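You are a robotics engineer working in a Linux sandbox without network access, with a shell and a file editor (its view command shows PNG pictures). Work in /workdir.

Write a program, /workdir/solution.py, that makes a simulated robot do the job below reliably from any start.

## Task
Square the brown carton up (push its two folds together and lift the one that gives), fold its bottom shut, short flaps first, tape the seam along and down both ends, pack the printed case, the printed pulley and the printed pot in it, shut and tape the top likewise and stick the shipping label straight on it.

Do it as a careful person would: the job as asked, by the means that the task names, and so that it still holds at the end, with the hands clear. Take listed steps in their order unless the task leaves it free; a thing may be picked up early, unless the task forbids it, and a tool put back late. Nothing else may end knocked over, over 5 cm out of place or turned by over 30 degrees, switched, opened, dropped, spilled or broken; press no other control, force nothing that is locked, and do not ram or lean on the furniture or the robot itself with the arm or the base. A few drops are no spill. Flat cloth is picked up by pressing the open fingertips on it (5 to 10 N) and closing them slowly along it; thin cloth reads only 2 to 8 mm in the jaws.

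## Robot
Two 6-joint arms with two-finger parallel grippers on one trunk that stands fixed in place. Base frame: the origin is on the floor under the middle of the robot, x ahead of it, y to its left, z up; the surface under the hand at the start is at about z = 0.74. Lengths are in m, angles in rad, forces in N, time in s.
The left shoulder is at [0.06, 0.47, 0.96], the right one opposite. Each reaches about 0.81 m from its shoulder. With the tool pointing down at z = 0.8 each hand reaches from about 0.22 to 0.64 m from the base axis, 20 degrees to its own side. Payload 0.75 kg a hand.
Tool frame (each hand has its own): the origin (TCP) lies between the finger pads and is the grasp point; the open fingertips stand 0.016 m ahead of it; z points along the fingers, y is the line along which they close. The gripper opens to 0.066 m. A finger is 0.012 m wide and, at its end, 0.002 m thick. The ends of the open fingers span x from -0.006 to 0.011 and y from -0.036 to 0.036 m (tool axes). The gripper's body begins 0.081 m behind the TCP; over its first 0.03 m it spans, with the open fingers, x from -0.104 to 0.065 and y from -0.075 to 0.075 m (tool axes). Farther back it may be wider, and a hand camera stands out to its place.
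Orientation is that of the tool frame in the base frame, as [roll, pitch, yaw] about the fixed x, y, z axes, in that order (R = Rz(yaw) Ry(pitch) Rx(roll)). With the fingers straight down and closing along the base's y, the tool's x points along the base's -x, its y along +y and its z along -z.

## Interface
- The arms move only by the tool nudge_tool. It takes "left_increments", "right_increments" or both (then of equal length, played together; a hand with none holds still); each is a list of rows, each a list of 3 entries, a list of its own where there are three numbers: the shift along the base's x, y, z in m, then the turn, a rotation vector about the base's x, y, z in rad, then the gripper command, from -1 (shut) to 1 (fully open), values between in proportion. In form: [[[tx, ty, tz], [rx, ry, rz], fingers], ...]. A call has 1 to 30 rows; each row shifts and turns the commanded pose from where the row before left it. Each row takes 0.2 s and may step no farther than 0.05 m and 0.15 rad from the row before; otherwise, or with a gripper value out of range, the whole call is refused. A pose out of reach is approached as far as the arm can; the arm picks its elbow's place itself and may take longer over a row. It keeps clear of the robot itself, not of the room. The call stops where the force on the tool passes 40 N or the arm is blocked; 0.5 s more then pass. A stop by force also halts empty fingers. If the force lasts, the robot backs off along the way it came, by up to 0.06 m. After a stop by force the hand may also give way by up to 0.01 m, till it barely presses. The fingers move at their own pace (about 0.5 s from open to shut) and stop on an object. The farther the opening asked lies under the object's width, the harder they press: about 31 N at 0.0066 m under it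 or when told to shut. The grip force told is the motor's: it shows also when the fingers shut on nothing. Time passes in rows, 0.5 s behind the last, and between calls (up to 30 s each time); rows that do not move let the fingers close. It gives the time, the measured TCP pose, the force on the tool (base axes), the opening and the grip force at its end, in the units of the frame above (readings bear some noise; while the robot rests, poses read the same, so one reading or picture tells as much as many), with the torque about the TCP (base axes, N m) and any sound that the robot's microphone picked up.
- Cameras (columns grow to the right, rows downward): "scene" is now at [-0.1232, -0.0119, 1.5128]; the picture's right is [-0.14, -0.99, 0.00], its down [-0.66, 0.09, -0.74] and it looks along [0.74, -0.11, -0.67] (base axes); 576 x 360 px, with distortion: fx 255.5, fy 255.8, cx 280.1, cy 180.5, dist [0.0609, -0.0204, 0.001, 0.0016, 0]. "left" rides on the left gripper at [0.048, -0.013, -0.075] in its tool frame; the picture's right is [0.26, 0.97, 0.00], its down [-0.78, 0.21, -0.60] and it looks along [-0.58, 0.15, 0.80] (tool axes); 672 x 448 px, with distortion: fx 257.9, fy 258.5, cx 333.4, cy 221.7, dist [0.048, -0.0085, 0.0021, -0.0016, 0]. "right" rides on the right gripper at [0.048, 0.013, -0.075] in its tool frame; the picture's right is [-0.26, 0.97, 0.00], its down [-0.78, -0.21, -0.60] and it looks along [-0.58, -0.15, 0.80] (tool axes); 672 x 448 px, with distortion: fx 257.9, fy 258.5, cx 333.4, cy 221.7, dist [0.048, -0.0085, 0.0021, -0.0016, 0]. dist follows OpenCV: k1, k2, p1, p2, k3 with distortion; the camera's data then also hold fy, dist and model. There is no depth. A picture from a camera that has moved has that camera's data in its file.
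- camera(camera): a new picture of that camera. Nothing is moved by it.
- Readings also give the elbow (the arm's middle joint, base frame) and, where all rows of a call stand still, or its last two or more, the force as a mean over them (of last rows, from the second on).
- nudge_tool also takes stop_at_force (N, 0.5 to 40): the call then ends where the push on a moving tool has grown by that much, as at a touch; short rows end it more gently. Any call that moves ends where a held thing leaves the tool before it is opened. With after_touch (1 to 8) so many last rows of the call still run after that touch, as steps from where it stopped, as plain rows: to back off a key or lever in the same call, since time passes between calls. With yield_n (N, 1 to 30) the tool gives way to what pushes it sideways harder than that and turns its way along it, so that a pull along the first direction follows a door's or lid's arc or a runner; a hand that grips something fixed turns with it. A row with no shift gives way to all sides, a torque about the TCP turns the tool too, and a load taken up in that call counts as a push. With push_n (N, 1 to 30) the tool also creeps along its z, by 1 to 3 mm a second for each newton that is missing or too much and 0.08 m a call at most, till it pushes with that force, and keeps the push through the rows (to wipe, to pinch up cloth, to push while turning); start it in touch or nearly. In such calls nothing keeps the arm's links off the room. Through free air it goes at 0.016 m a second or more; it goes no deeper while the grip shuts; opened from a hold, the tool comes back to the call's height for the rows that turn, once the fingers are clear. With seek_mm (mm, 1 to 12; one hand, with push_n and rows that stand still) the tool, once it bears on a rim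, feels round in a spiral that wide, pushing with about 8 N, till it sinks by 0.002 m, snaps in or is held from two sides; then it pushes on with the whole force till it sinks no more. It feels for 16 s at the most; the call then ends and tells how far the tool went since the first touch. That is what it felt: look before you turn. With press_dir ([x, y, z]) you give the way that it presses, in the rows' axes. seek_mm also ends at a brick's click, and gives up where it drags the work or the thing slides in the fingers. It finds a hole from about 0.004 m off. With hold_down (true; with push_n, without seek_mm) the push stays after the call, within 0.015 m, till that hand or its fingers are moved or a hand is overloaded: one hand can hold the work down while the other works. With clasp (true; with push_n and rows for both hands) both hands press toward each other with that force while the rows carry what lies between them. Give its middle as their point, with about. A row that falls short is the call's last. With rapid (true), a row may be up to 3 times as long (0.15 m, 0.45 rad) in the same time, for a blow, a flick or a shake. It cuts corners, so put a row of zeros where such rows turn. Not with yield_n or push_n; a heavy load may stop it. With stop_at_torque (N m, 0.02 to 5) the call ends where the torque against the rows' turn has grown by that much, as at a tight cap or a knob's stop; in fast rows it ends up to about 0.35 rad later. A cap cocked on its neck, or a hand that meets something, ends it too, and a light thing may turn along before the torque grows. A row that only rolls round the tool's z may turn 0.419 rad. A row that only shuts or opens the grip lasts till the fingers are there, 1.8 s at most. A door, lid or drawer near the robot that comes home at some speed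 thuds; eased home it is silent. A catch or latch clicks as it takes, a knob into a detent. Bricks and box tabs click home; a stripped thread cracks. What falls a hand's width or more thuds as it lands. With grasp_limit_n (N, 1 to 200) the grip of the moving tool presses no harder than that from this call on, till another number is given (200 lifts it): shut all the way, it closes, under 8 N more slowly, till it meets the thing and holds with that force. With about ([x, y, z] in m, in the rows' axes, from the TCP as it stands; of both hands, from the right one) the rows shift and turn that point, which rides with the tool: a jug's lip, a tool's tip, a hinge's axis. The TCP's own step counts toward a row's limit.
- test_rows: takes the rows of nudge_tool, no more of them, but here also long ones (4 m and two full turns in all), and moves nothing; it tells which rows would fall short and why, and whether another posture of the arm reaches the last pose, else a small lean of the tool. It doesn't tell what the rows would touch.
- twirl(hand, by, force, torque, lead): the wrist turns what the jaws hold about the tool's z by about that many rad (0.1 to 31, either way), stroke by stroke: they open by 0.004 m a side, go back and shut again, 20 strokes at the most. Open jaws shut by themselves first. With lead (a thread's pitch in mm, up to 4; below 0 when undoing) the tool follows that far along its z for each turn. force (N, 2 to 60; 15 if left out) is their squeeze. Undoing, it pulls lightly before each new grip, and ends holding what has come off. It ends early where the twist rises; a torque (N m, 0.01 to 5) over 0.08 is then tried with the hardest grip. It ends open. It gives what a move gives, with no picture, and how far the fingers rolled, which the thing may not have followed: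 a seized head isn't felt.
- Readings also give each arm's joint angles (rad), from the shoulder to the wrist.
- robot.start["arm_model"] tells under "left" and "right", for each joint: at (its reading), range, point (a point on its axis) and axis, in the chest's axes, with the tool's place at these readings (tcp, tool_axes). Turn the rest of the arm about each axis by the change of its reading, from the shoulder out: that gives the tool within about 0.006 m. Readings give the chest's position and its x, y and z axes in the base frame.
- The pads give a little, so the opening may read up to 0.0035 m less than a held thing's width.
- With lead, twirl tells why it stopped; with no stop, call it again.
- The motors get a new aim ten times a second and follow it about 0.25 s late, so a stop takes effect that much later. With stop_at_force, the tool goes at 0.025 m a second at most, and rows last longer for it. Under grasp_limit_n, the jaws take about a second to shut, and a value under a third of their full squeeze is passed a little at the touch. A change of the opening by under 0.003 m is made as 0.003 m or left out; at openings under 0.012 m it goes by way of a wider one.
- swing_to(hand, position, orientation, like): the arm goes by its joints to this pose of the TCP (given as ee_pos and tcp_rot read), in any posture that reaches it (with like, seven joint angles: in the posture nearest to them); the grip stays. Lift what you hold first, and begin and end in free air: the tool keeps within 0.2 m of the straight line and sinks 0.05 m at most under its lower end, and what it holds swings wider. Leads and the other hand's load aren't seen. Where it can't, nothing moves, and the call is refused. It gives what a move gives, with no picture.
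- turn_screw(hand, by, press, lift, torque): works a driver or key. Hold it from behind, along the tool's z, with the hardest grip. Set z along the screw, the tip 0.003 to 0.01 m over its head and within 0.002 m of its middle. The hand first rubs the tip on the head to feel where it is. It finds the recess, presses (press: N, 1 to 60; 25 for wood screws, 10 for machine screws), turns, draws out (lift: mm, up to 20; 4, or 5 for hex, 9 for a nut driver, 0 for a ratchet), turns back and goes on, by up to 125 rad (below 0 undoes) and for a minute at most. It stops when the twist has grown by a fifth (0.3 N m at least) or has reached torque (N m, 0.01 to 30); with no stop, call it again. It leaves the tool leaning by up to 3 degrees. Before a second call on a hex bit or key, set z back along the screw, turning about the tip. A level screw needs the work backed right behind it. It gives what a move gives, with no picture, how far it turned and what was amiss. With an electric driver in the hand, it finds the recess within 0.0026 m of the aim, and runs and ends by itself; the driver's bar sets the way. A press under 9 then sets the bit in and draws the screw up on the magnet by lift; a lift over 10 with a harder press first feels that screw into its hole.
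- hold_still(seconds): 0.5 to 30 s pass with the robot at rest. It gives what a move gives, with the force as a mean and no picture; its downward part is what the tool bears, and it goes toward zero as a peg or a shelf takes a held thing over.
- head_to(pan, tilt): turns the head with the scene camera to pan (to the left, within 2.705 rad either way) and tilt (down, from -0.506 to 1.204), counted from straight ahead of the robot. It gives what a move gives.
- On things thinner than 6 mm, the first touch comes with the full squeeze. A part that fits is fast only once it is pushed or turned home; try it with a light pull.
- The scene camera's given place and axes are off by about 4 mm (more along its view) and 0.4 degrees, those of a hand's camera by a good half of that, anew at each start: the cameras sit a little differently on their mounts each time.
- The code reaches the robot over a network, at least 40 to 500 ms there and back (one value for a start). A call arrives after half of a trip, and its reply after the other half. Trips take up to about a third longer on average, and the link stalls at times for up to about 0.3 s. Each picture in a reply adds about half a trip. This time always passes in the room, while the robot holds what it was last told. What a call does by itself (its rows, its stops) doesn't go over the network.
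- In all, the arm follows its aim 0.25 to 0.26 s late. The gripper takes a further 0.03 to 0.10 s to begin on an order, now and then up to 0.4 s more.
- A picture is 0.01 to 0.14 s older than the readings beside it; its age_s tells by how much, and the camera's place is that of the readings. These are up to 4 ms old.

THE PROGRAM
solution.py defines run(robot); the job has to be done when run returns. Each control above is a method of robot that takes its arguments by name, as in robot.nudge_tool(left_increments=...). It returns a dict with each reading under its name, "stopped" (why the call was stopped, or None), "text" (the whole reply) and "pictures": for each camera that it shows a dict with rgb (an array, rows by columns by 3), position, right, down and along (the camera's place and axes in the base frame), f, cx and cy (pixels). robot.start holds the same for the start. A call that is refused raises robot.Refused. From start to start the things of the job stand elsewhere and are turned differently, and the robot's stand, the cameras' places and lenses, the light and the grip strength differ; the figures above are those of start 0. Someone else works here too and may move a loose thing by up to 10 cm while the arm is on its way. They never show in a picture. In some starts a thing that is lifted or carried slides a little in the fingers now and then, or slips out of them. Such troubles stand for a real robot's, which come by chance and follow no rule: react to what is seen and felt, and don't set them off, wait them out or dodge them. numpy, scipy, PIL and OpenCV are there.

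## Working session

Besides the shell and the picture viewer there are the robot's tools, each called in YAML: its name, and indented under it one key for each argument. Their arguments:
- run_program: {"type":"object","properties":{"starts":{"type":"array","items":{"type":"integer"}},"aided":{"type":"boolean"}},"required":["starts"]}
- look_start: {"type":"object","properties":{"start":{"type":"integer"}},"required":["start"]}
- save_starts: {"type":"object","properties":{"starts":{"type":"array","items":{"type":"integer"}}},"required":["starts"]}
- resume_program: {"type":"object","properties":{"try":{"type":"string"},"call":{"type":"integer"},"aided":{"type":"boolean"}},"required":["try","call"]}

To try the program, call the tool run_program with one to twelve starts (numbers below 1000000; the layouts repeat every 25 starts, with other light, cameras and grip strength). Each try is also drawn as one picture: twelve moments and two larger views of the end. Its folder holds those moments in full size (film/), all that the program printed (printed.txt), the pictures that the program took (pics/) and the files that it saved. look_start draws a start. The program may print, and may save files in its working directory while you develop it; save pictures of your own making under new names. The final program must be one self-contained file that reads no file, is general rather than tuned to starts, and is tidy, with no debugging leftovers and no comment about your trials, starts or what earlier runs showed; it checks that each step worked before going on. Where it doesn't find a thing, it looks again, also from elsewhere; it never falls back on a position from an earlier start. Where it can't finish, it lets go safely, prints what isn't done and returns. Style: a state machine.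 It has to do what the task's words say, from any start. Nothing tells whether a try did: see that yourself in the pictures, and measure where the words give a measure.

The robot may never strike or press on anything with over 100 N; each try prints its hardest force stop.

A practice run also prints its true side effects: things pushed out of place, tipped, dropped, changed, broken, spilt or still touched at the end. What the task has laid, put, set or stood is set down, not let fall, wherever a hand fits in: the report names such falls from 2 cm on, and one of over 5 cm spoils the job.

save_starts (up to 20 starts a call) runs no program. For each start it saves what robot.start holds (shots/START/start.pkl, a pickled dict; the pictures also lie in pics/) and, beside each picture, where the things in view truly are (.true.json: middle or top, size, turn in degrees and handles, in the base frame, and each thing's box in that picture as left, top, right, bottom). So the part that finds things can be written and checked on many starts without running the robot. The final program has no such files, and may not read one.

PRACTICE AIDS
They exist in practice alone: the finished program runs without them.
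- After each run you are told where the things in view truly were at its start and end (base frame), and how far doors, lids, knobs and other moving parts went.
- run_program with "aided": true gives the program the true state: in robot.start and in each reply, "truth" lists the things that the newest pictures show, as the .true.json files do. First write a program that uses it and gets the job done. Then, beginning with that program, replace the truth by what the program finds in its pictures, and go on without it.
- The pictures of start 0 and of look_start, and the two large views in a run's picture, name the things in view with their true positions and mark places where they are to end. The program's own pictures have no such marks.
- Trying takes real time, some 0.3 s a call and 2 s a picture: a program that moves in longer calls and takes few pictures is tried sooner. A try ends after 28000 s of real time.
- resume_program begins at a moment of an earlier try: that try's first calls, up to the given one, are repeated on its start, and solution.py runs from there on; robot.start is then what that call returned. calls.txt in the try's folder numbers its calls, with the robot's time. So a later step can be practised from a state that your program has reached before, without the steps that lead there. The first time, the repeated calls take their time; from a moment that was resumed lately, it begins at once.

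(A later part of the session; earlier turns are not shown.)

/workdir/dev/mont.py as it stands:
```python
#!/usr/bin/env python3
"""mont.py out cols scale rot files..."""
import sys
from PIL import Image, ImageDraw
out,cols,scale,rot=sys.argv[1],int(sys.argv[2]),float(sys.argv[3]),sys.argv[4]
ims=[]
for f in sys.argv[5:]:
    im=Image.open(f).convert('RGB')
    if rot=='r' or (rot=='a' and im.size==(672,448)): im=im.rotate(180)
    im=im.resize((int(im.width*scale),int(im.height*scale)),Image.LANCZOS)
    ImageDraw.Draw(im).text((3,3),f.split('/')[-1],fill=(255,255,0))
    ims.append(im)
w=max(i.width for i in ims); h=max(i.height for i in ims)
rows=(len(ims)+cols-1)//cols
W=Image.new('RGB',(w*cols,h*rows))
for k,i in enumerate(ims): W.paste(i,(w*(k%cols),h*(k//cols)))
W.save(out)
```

View /tmp/a.png

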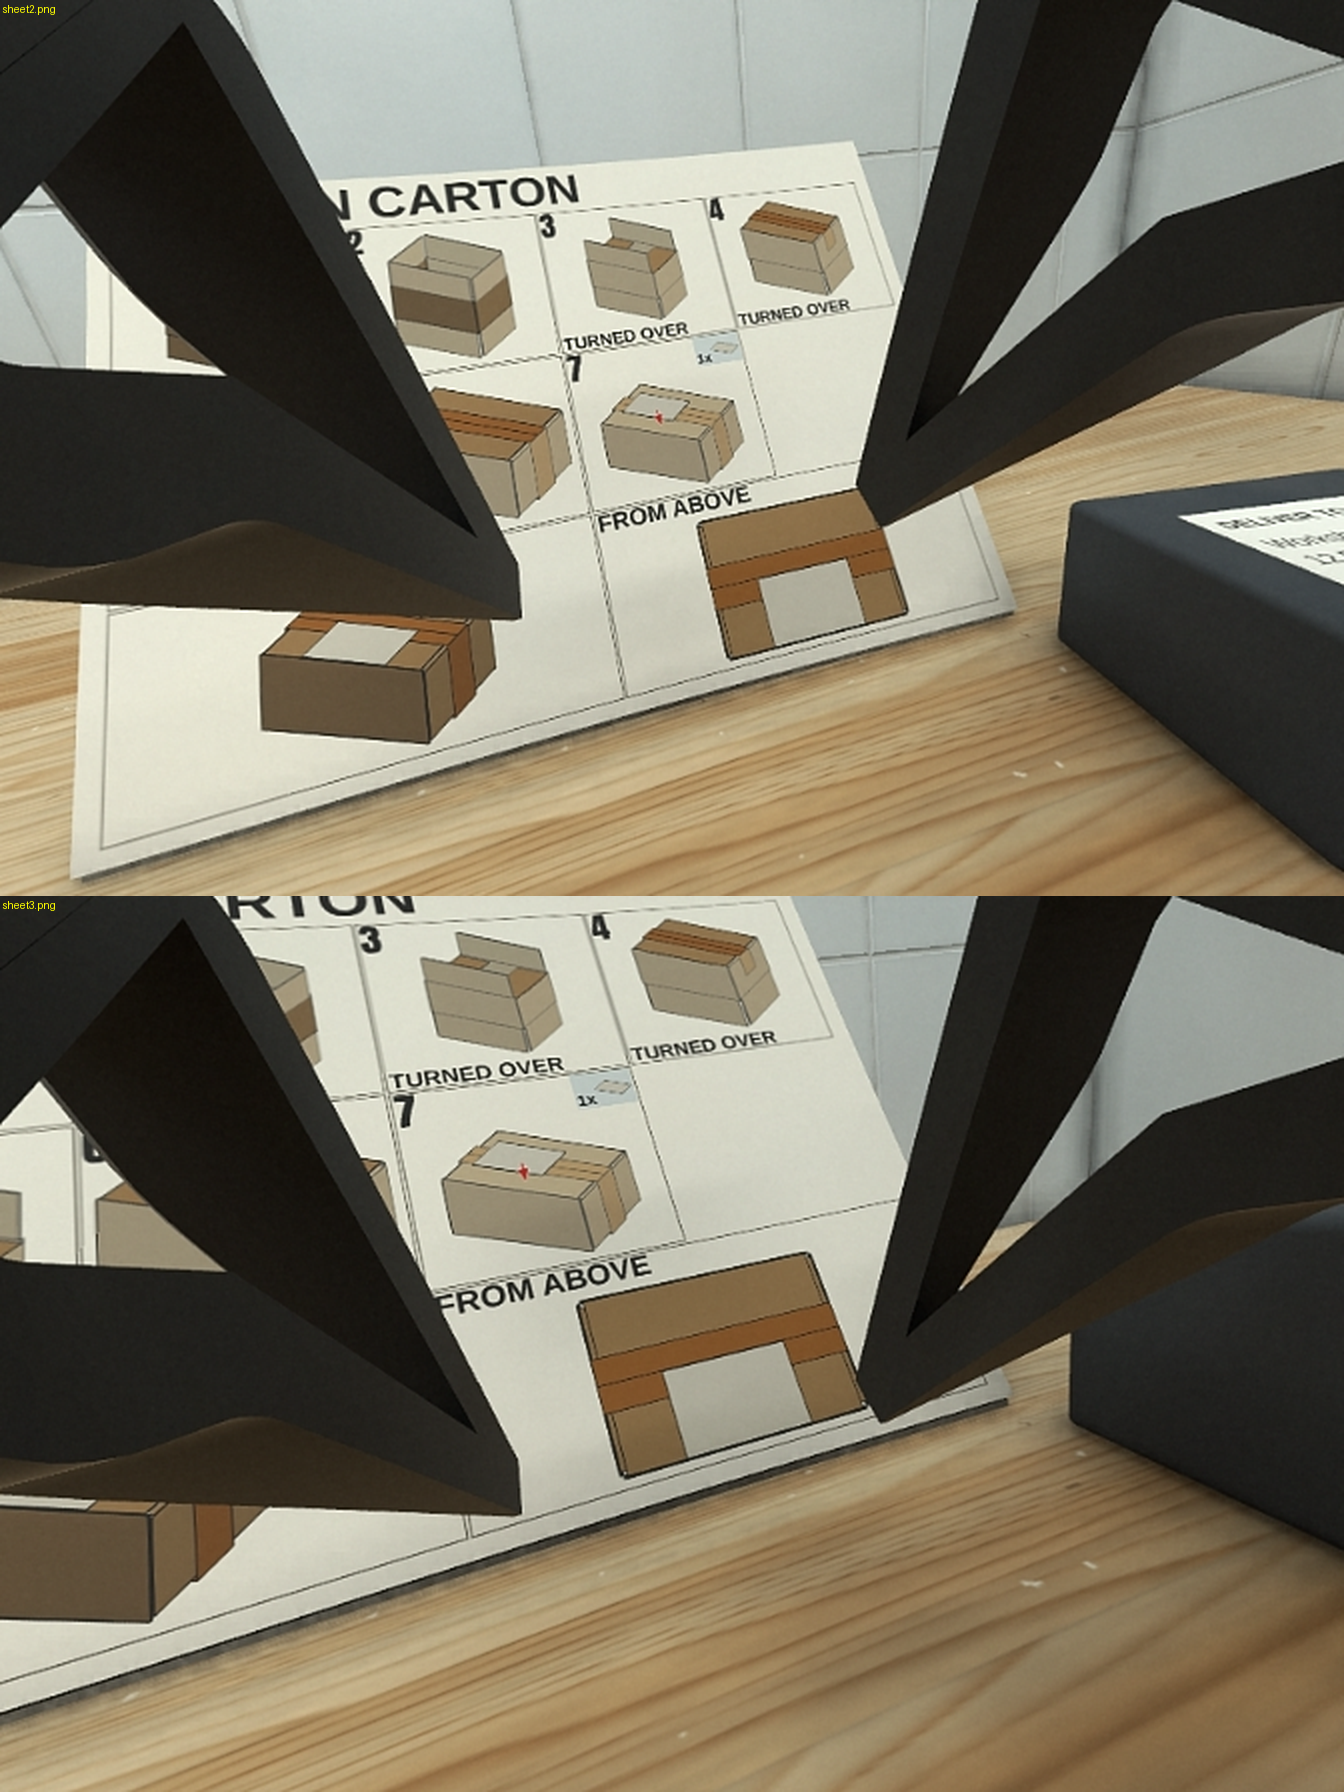

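View /tmp/b.png

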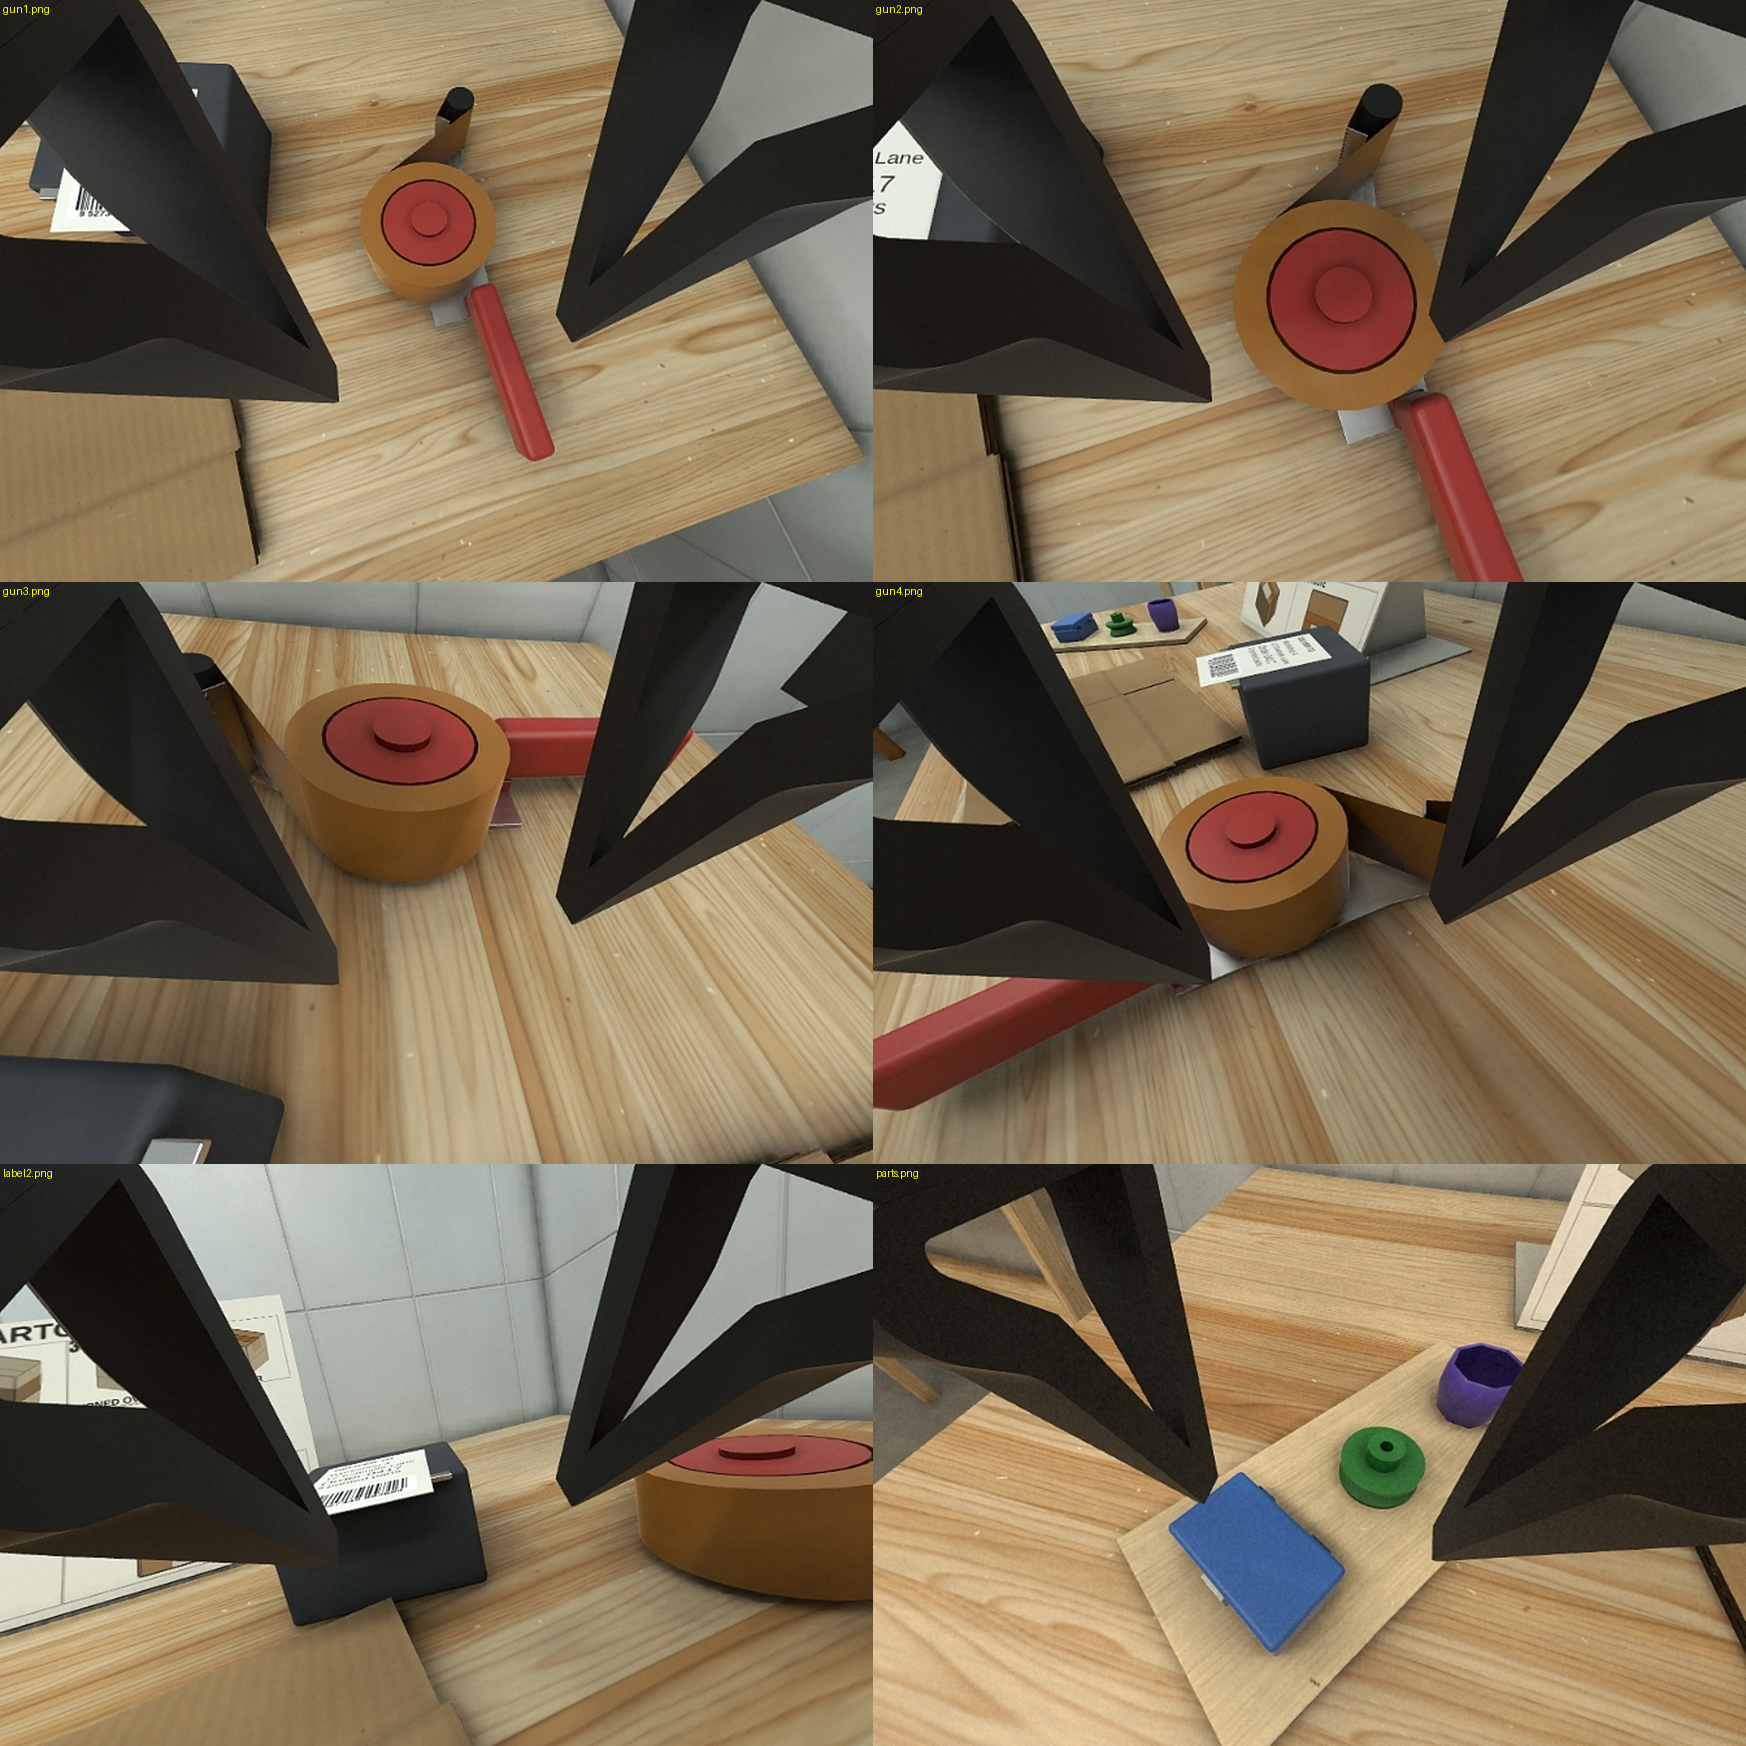

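```bash
cd /workdir; cat > dev/lib0.py <<'EOF'
import numpy as np, time, pickle
from scipy.spatial.transform import Rotation as Rot
from PIL import Image
np.set_printoptions(precision=4, suppress=True, linewidth=200)
DOWN = np.diag([-1.,1.,-1.])
def Rz(a): return Rot.from_rotvec([0,0,a]).as_matrix()
def Ry(a): return Rot.from_rotvec([0,a,0]).as_matrix()
def Rx(a): return Rot.from_rotvec([a,0,0]).as_matrix()
def rv(R): return Rot.from_matrix(R).as_rotvec()
def A(*a): return np.array(a,float)
EOF
cat dev/lib0.py - > solution.py <<'EOF'
def run(robot):
    st = {'r': robot.start}
    def pose(h):
        r = st['r']
        return np.array(r[h+'_ee_pos']), Rot.from_euler('xyz', r[h+'_tcp_rot']).as_matrix()
    cmd={h:list(pose(h)) for h in ('left','right')}
    def go(h, p=None, R=None, g=1, d=None, v=0.04, **kw):
        p0, R0 = cmd[h]
        if d is not None: p=p0+np.array(d)
        if R is None: R=R0
        d = np.array(p)-p0; w = Rot.from_matrix(R@R0.T).as_rotvec()
        n = int(max(1, np.ceil(np.linalg.norm(d)/v), np.ceil(np.linalg.norm(w)/0.14)))
        rows = [[list(d/n), list(w/n), g]]*n
        t=time.time()
        r = robot.nudge_tool(**{h+'_increments': rows}, **kw)
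        st['r'] = r; cmd[h]=[np.array(p),R]
        p1,R1 = pose(h)
        print('go', np.array(p), 'err', (1000*(p1-p)).round(1), Rot.from_matrix(R1@R.T).as_rotvec().round(3), r[h+'_ft_force'], r['stopped'], r['time_s'], round(time.time()-t,1))
        return r
    def snap(c, name):
        r = robot.camera(camera=c)
        Image.fromarray(r['pictures'][c]['rgb']).save(name+'.png')
    h='right'
    go(h,[0.40,-0.2,0.88],DOWN)
    go(h,d=[0,0,0])
    for k in range(5): go(h,d=[0,0,0.003])
    for k in range(6): go(h,d=[0,0,-0.003])
    for k in range(4): go(h,d=[0.003,0,0])
    for k in range(4): go(h,d=[-0.003,0,0])
    go(h,d=[0,0.1,0]); go(h,d=[0,-0.1,0]); go(h,d=[0.1,0,0]); go(h,d=[-0.1,0,0]); go(h,d=[0,0,0.1]); go(h,d=[0,0,-0.1])
    go(h,[0.33,-0.38,0.80],g=-1)
    r=go(h,d=[0,0,-0.08],g=-1,v=0.005,stop_at_force=4); print(r['text'])
    go(h,d=[0,0,0],g=-1)
    go(h,d=[0,0,0.05],g=-1)
    r=go(h,d=[0,0,-0.06],g=-1,v=0.005)
    for k in range(3): go(h,d=[0,0,-0.005],g=-1)
    go(h,d=[0,0,0.15],g=1)
    cmd[h]=list(pose(h))
    go(h,[0.6,-0.49,0.90],DOWN)
    go(h,[0.645,-0.50,0.83],Ry(0.4)@DOWN); snap(h,'n1')
    go(h,[0.63,-0.55,0.85],Rz(1.0)@DOWN); 
    go(h,[0.625,-0.565,0.79],Rz(1.4)@DOWN); snap(h,'n2')
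    go(h,[0.63,-0.55,0.87],Rz(1.0)@DOWN); 
    go(h,[0.63,-0.45,0.87],Rz(-1.0)@DOWN); 
    go(h,[0.62,-0.455,0.80],Rz(-1.4)@DOWN); snap(h,'n3')
EOF
```

```text
(no output)
```

run_program:
  starts: [0]

```text
start 0: the program ran to its end; ended at 61 s after 46 calls; force stops 2, the hardest at 40 N; side effects: none; picture: runs/004_start0/film.png
truly, at the start (base frame, m): brown carton middle [0.429, -0.052, 0.742], turned -85.0 degrees; printed case middle [0.451, 0.305, 0.763], turned -118.0 degrees; brown carton inside top [0.385, -0.055, 0.818], turned -85.0 degrees; printed pulley middle [0.53, 0.253, 0.764], turned -124.0 degrees; printed pot middle [0.609, 0.201, 0.769], turned -124.0 degrees; shipping label middle [0.61, -0.303, 0.815], turned -103.0 degrees; brown carton left bottom flap middle [0.342, -0.023, 0.748], turned to 0.0 degrees (shut 90.0, open 0.0); brown carton back bottom flap middle [0.352, -0.208, 0.751], turned to 0.0 degrees (shut 90.0, open 0.0); brown carton left wall middle [0.426, -0.017, 0.748], turned to 2.0 degrees (shut 90.0, open 0.0); brown carton front bottom flap middle [0.341, -0.059, 0.742], turned to 0.0 degrees (shut 90.0, open 0.0); parts board middle [0.53, 0.253, 0.744], turned -124.0 degrees; brown carton back wall middle [0.441, -0.201, 0.751], turned to 178.0 degrees (shut 90.0, open 0.0); brown carton left top flap middle [0.511, -0.01, 0.748], turned to 0.0 degrees (shut 90.0, open 0.0); brown carton front top flap middle [0.518, -0.045, 0.742], turned to 0.0 degrees (shut 90.0, open 0.0); brown carton back top flap middle [0.53, -0.194, 0.751], turned to 0.0 degrees (shut 90.0, open 0.0)
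truly, at the end (base frame, m): brown carton middle [0.429, -0.052, 0.742], turned -85.0 degrees; printed case middle [0.451, 0.305, 0.763], turned -118.0 degrees; brown carton inside top [0.385, -0.055, 0.818], turned -85.0 degrees; printed pulley middle [0.53, 0.253, 0.764], turned -124.0 degrees; printed pot middle [0.609, 0.201, 0.769], turned -124.0 degrees; shipping label middle [0.61, -0.303, 0.815], turned -103.0 degrees; red tape gun middle [0.485, -0.505, 0.769], turned 0.0 degrees; label feeder middle [0.635, -0.309, 0.777], turned -103.0 degrees; brown carton back top flap middle [0.53, -0.194, 0.751], turned to 0.0 degrees (shut 90.0, open 0.0); brown carton left bottom flap middle [0.342, -0.023, 0.748], turned to 0.0 degrees (shut 90.0, open 0.0); brown carton back wall middle [0.441, -0.201, 0.751], turned to 178.0 degrees (shut 90.0, open 0.0); brown carton left wall middle [0.426, -0.017, 0.748], turned to 2.0 degrees (shut 90.0, open 0.0); brown carton front bottom flap middle [0.341, -0.059, 0.742], turned to 0.0 degrees (shut 90.0, open 0.0); parts board middle [0.53, 0.253, 0.744], turned -124.0 degrees; brown carton left top flap middle [0.511, -0.01, 0.748], turned to 0.0 degrees (shut 90.0, open 0.0); brown carton back bottom flap middle [0.352, -0.208, 0.751], turned to 0.0 degrees (shut 90.0, open 0.0)
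truly, parts that move: brown carton left bottom flap turns from 90 (shut) to 0 (open) degrees: 0 at the start, 0 to 0 on the way, 0 at the end; brown carton back bottom flap turns from 90 (shut) to 0 (open) degrees: 0 at the start, 0 to 0 on the way, 0 at the end; brown carton left wall turns from 90 (shut) to 0 (open) degrees: 2 at the start, 2 to 2 on the way, 2 at the end; brown carton front bottom flap turns from 90 (shut) to 0 (open) degrees: 0 at the start, 0 to 0 on the way, 0 at the end; brown carton back wall turns from 90 (shut) to 0 (open) degrees: 178 at the start, 178 to 178 on the way, 178 at the end; brown carton left top flap turns from 90 (shut) to 0 (open) degrees: 0 at the start, 0 to 0 on the way, 0 at the end; brown carton front top flap turns from 90 (shut) to 0 (open) degrees: 0 at the start, 0 to 0 on the way, 0 at the end; brown carton back top flap turns from 90 (shut) to 0 (open) degrees: 0 at the start, 0 to 0 on the way, 0 at the end
.0661
left_grasp_force: 0.0
left_joint angles: [0.881, 0.166, 0.0, 1.442, 0.0, 1.543, 0.881]
left_elbow: [0.1291, 0.3859, 1.2459]
right_ee_pos: [0.3249, -0.3813, 0.7972]
right_tcp_rot: [3.133, -0.01, -3.14]
right_ft_force: [0.3, 1.9, -4.0]
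right_moment: [0.08, -0.2, 0.01]
right_gripper_width: 0.0
right_grasp_force: 22.2
right_joint angles: [0.314, 0.178, 0.0, 2.365, 0.021, 0.607, 0.295]
right_elbow: [0.166, -0.4361, 1.2449]
right joints allow a turn about the tool's z of: [2.793, -3.316]
chest position: [0.0, -0.0, 0.96]
chest axes: [[1.0, 0.0, 0.0], [0.0, 1.0, 0.0], [0.0, 0.0, 1.0]]
head pan, tilt: [-0.141, 0.731]
stopped in row 3 (right hand): the force on the tool changed by as much as was asked; the commanded pose now lies on the row's line, as far along as the tool got
go [ 0.33 -0.38  0.72] err [-5.2 -1.3 77.3] [0.009 0.01  0.002] [5.6, 2.7, -5.2] None 37.2 0.6
go [ 0.33 -0.38  0.77] err [-9.9 -2.1 73. ] [0.006 0.025 0.002] [-1.5, -0.3, -6.3] None 38.5 0.8
go [ 0.33 -0.38  0.71] err [-0.8 -0.3 82.6] [ 0.014 -0.009  0.002] [2.2, 2.0, 4.5] None 41.7 3.8
go [ 0.33  -0.38   0.705] err [-0.7 -0.4 82.5] [ 0.014 -0.007  0.002] [1.9, 0.8, 3.5] None 42.8 1.3
go [ 0.33 -0.38  0.7 ] err [-0.3 -0.6 82.6] [ 0.014 -0.009  0.002] [2.4, 1.0, 3.7] None 43.8 1.1
go [ 0.33  -0.38   0.695] err [ 0.  -1.  83.2] [ 0.014 -0.007  0.002] [2.4, 0.0, 4.6] None 44.9 1.1
go [ 0.33  -0.38   0.845] err [-6.1 -0.2 70.6] [0.007 0.024 0.004] [-1.0, 0.0, -5.7] None 46.5 1.0
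go [ 0.6  -0.49  0.9 ] err [0.4 2.5 4.5] [ 0.009 -0.01  -0.006] [-15.8, 0.9, -2.7] None 49.0 1.8
go [ 0.645 -0.5    0.83 ] err [-21.9   6.3  44.9] [ 0.011 -0.25  -0.008] [-15.3, 0.5, -0.9] None 50.5 1.3
go [ 0.63 -0.55  0.85] err [-17.2  56.6  41.4] [-0.077  0.169 -1.002] [-16.4, -0.1, -6.3] stopped in row 1 (right hand): the force on the tool passed its limit at 40 N (the readings are from after the stop); the commanded pose is now the measured one 53.0 1.6
go [ 0.625 -0.565  0.79 ] err [-19.   57.3  34.5] [-0.121  0.142 -1.001] [23.8, -0.5, -2.9] None 54.4 1.3
go [ 0.63 -0.55  0.87] err [-15.4  57.1  56.4] [-0.059  0.132 -1.001] [-10.9, 0.1, -1.1] None 56.8 1.4
go [ 0.63 -0.45  0.87] err [-30.3 -39.7  34.2] [0.129 0.212 0.954] [-5.5, 0.8, -5.5] stopped in row 2 (right hand): the force on the tool passed its limit at 40 N (the readings are from after the stop); the commanded pose is now the measured one 58.2 0.9
go [ 0.62  -0.455  0.8  ] err [-32.5 -39.7  33.6] [0.186 0.16  0.96 ] [21.9, -0.4, -2.3] None 59.8 1.0
```

```bash
cd /workdir/runs/004_start0; head -30 printed.txt | cut -c1-220;  ../../dev/mont.py /tmp/a.png 2 1.3 r n1.png n2.png
```

```text
go [ 0.4  -0.2   0.88] err [-1.9 -0.2  7.2] [ 0.008 -0.004  0.004] [-0.2, 0.9, 4.3] None 2.3 2.2
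go [ 0.4  -0.2   0.88] err [-2.1 -0.3  6.7] [ 0.009 -0.002  0.004] [0.2, 0.8, 4.6] None 3.5 1.0
go [ 0.4   -0.2    0.883] err [-2.  -0.4  3.5] [0.009 0.    0.004] [-4.1, -2.6, -0.6] None 4.6 0.8
go [ 0.4   -0.2    0.886] err [-2.8 -1.2  0.8] [0.005 0.004 0.004] [-4.2, -3.4, -0.8] None 5.6 0.9
go [ 0.4   -0.2    0.889] err [-3.8 -2.1 -2.2] [0.002 0.009 0.004] [-1.9, -1.6, -2.1] None 6.7 1.0
go [ 0.4   -0.2    0.892] err [-4.7 -2.9 -5.1] [-0.002  0.014  0.004] [-3.8, -2.6, -1.6] None 7.7 0.8
go [ 0.4   -0.2    0.895] err [-5.1 -3.3 -7.8] [-0.006  0.016  0.004] [-0.2, 0.7, -2.3] None 8.8 1.0
go [ 0.4   -0.2    0.892] err [-5.  -3.3 -4.6] [-0.004  0.016  0.002] [1.6, 1.5, -1.7] None 9.8 0.9
go [ 0.4   -0.2    0.889] err [-3.8 -2.4 -1.6] [0.    0.01  0.002] [1.0, 2.4, 1.6] None 10.9 1.1
go [ 0.4   -0.2    0.886] err [-3.4 -1.9  0.3] [0.004 0.007 0.002] [5.0, 4.4, 2.9] None 12.0 1.5
go [ 0.4   -0.2    0.883] err [-2.8 -1.4  3.2] [0.007 0.002 0.002] [0.6, 1.4, 3.2] None 13.0 0.8
go [ 0.4  -0.2   0.88] err [-1.8 -1.1  5. ] [ 0.011 -0.002  0.002] [2.5, 2.3, 3.5] None 14.1 1.2
go [ 0.4   -0.2    0.877] err [-2.5 -1.2  5.6] [ 0.011 -0.004  0.002] [1.3, 2.1, 3.9] None 15.1 1.2
go [ 0.403 -0.2    0.877] err [-5.1 -2.9  2. ] [0.007 0.002 0.002] [-8.2, -6.3, -0.1] None 16.2 0.9
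go [ 0.406 -0.2    0.877] err [-5.3 -3.   1.4] [0.007 0.004 0.002] [-9.8, -7.3, -1.0] None 17.3 1.3
go [ 0.409 -0.2    0.877] err [-4.9 -3.1  1.5] [0.005 0.004 0.002] [-8.6, -7.5, -1.2] None 18.4 1.2
go [ 0.412 -0.2    0.877] err [-4.  -3.5  0.6] [0.008 0.003 0.002] [-9.0, -7.2, -0.8] None 19.4 1.2
go [ 0.409 -0.2    0.877] err [-0.8 -3.3  0.7] [0.008 0.003 0.002] [3.9, 0.9, 2.7] None 20.5 1.2
go [ 0.406 -0.2    0.877] err [-1.2 -3.1 -1.6] [0.002 0.009 0.004] [5.5, 3.9, 2.0] None 21.6 1.1
go [ 0.403 -0.2    0.877] err [-1.6 -3.5 -4.3] [-0.004  0.016  0.004] [7.0, 4.7, 0.4] None 22.7 1.5
go [ 0.4   -0.2    0.877] err [-1.5 -3.  -6.2] [-0.006  0.019  0.004] [8.8, 5.8, -0.1] None 23.7 1.2
go [ 0.4   -0.1    0.877] err [-2.9 -5.3  0.3] [0.006 0.005 0.002] [-9.6, -9.5, -1.0] None 25.2 1.7
go [ 0.4   -0.2    0.877] err [-3.1 -0.4 -9. ] [-0.011  0.025  0.002] [10.1, 7.5, -1.3] None 26.6 1.1
go [ 0.5   -0.2    0.877] err [-3.3 -3.8  0.7] [0.006 0.007 0.002] [-11.7, -6.9, -2.0] None 28.0 1.5
go [ 0.4   -0.2    0.877] err [  0.9  -0.6 -10. ] [-0.011  0.024  0.004] [9.7, 6.6, -1.7] None 29.5 1.9
go [ 0.4   -0.2    0.977] err [ -2.9  -1.9 -17.4] [-0.013  0.03   0.006] [-0.6, -1.3, -6.3] None 31.1 1.5
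go [ 0.4   -0.2    0.877] err [-1.5 -1.6  6.9] [ 0.011 -0.004  0.002] [1.9, 2.2, 3.1] None 32.5 1.5
go [ 0.33 -0.38  0.8 ] err [-6.2 -0.1  1. ] [0.006 0.017 0.004] [6.9, 2.8, -4.2] None 34.6 2.5
go [ 0.33 -0.38  0.72] err [-5.1 -1.3 77.2] [0.009 0.01  0.002] [0.3, 1.9, -4.0] stopped in row 3 (right hand): the force on the tool changed by as much as was asked; the commanded pose now lies on the row's line, as far
time_s: 36.1
```

View /tmp/a.png

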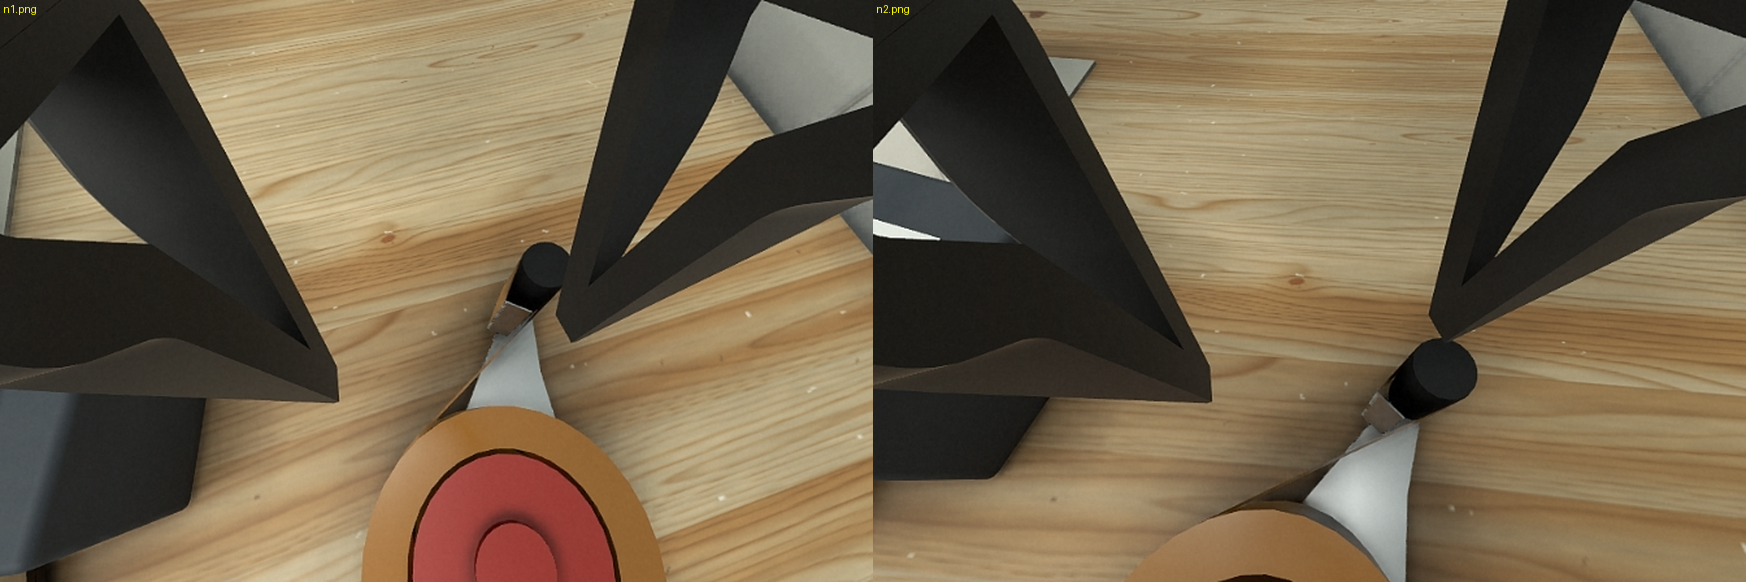

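```bash
cd /workdir; cat > dev/kin.py <<'EOF'
class Kin:
    """Forward and inverse kinematics of one arm, from robot.start['arm_model']."""
    IDX = [0, 1, 3, 4, 5, 6]
    def __init__(s, m, chest):
        i = s.IDX
        s.q0 = np.array(m['at'])[i]; s.lim = np.array(m['range'])[i]
        s.pt = np.array(m['point'])[i] + chest; s.ax = np.array(m['axis'])[i]
        s.ax /= np.linalg.norm(s.ax, axis=1)[:, None]
        s.p0 = np.array(m['tcp']) + chest
        s.R0 = Rot.from_matrix(np.array(m['tool_axes']).T).as_matrix()
        s.K = [np.array([[0,-a[2],a[1]],[a[2],0,-a[0]],[-a[1],a[0],0]]) for a in s.ax]
        s.K2 = [k@k for k in s.K]
    def chain(s, q):
        R = np.eye(3); t = np.zeros(3); P = []; X = []
        for j in range(6):
            P.append(R@s.pt[j]+t); X.append(R@s.ax[j])
            a = q[j]-s.q0[j]
            Rj = np.eye(3)+np.sin(a)*s.K[j]+(1-np.cos(a))*s.K2[j]
            t = t+R@(s.pt[j]-Rj@s.pt[j]); R = R@Rj
        return R@s.p0+t, R@s.R0, np.array(P), np.array(X)
    def fk(s, q): return s.chain(q)[:2]
    def jac(s, q):
        p, R, P, X = s.chain(q)
        return np.vstack([np.cross(X, p-P).T, X.T])
    def ik(s, p, R, q, n=40):
        q = np.array(q, float)
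        for _ in range(n):
            pc, Rc, P, X = s.chain(q)
            e = np.r_[p-pc, 0.2*rv(R@Rc.T)]
            if np.linalg.norm(e) < 1e-5: break
            J = np.vstack([np.cross(X, pc-P).T, 0.2*X.T])
            d = J.T@np.linalg.solve(J@J.T+1e-5*np.eye(6), e)
            q = np.clip(q+d*min(1, 0.3/max(1e-9,np.abs(d).max())), s.lim[:,0], s.lim[:,1])
        return q, np.linalg.norm(e)
EOF
cat dev/lib0.py dev/kin.py - > solution.py <<'EOF'
def run(robot):
    try: print('read', len(open('/workdir/dev/kin.py').read()))
    except Exception as e: print('noread', e)
    H=('left','right')
    st = {'r': robot.start}
    K={h:Kin(robot.start['arm_model'][h],A(*robot.start['chest position'])) for h in H}
    def pose(h):
        r = st['r']
        return np.array(r[h+'_ee_pos']), Rot.from_euler('xyz', r[h+'_tcp_rot']).as_matrix()
    cmd={h:list(pose(h)) for h in H}
    qc={h:K[h].q0 for h in H}
    log=[]; pics=[]
    def go(T):
        n=1; D={}
        for h,(p,R) in T.items():
            d = np.array(p)-cmd[h][0]; w = rv(R@cmd[h][1].T); D[h]=(d,w)
            n = int(max(n, np.ceil(np.linalg.norm(d)/0.04), np.ceil(np.linalg.norm(w)/0.14)))
        path={h:[(cmd[h][0]+D[h][0]*(k+1)/n, Rot.from_rotvec(D[h][1]*(k+1)/n).as_matrix()@cmd[h][1]) for k in range(n)] for h in T}
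        r = robot.nudge_tool(**{h+'_increments': [[list(D[h][0]/n), list(D[h][1]/n), 1]]*n for h in T})
        st['r']=r
        for h in T: cmd[h]=list(T[h])
        log.append((path,r))
        if r['stopped']: print(r['stopped'])
    rng=np.random.default_rng(1)
    t0=time.time(); print(t0)
    for it in range(30):
        T={}
        for h,sg in (('left',1),('right',-1)):
            while True:
                if it%3==0:
                    p=A(rng.uniform(0.28,0.5),sg*rng.uniform(0.16,0.3),rng.uniform(0.88,1.05))
                    R=Rx(-sg*rng.uniform(0,0.8))@Ry(rng.uniform(-0.3,0.3))@Rz(-sg*rng.uniform(0,1.2))@DOWN
                else:
                    p=cmd[h][0]+rng.normal(size=3)*0.02; R=Rot.from_rotvec(rng.normal(size=3)*0.08).as_matrix()@cmd[h][1]
                q,e=K[h].ik(p,R,qc[h])
                if e<1e-4 and q[2]<2.6 and q[2]>0.8 and abs(q[4])>0.3 and p[2]>0.86 and abs(p[1])>0.14: break
            T[h]=(p,R); qc[h]=q
        go(T)
        if it%3==0 :
            for h in H:
                r=robot.camera(camera=h); pics.append((h,r,st['r']))
    print(time.time()-t0, st['r']['time_s'])
    print(pics[0][1].keys(), pics[0][1]['truth'][0])
    pickle.dump(dict(start=robot.start,log=log,pics=pics),open('log.pkl','wb'))
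EOF
```

```text
(no output)
```

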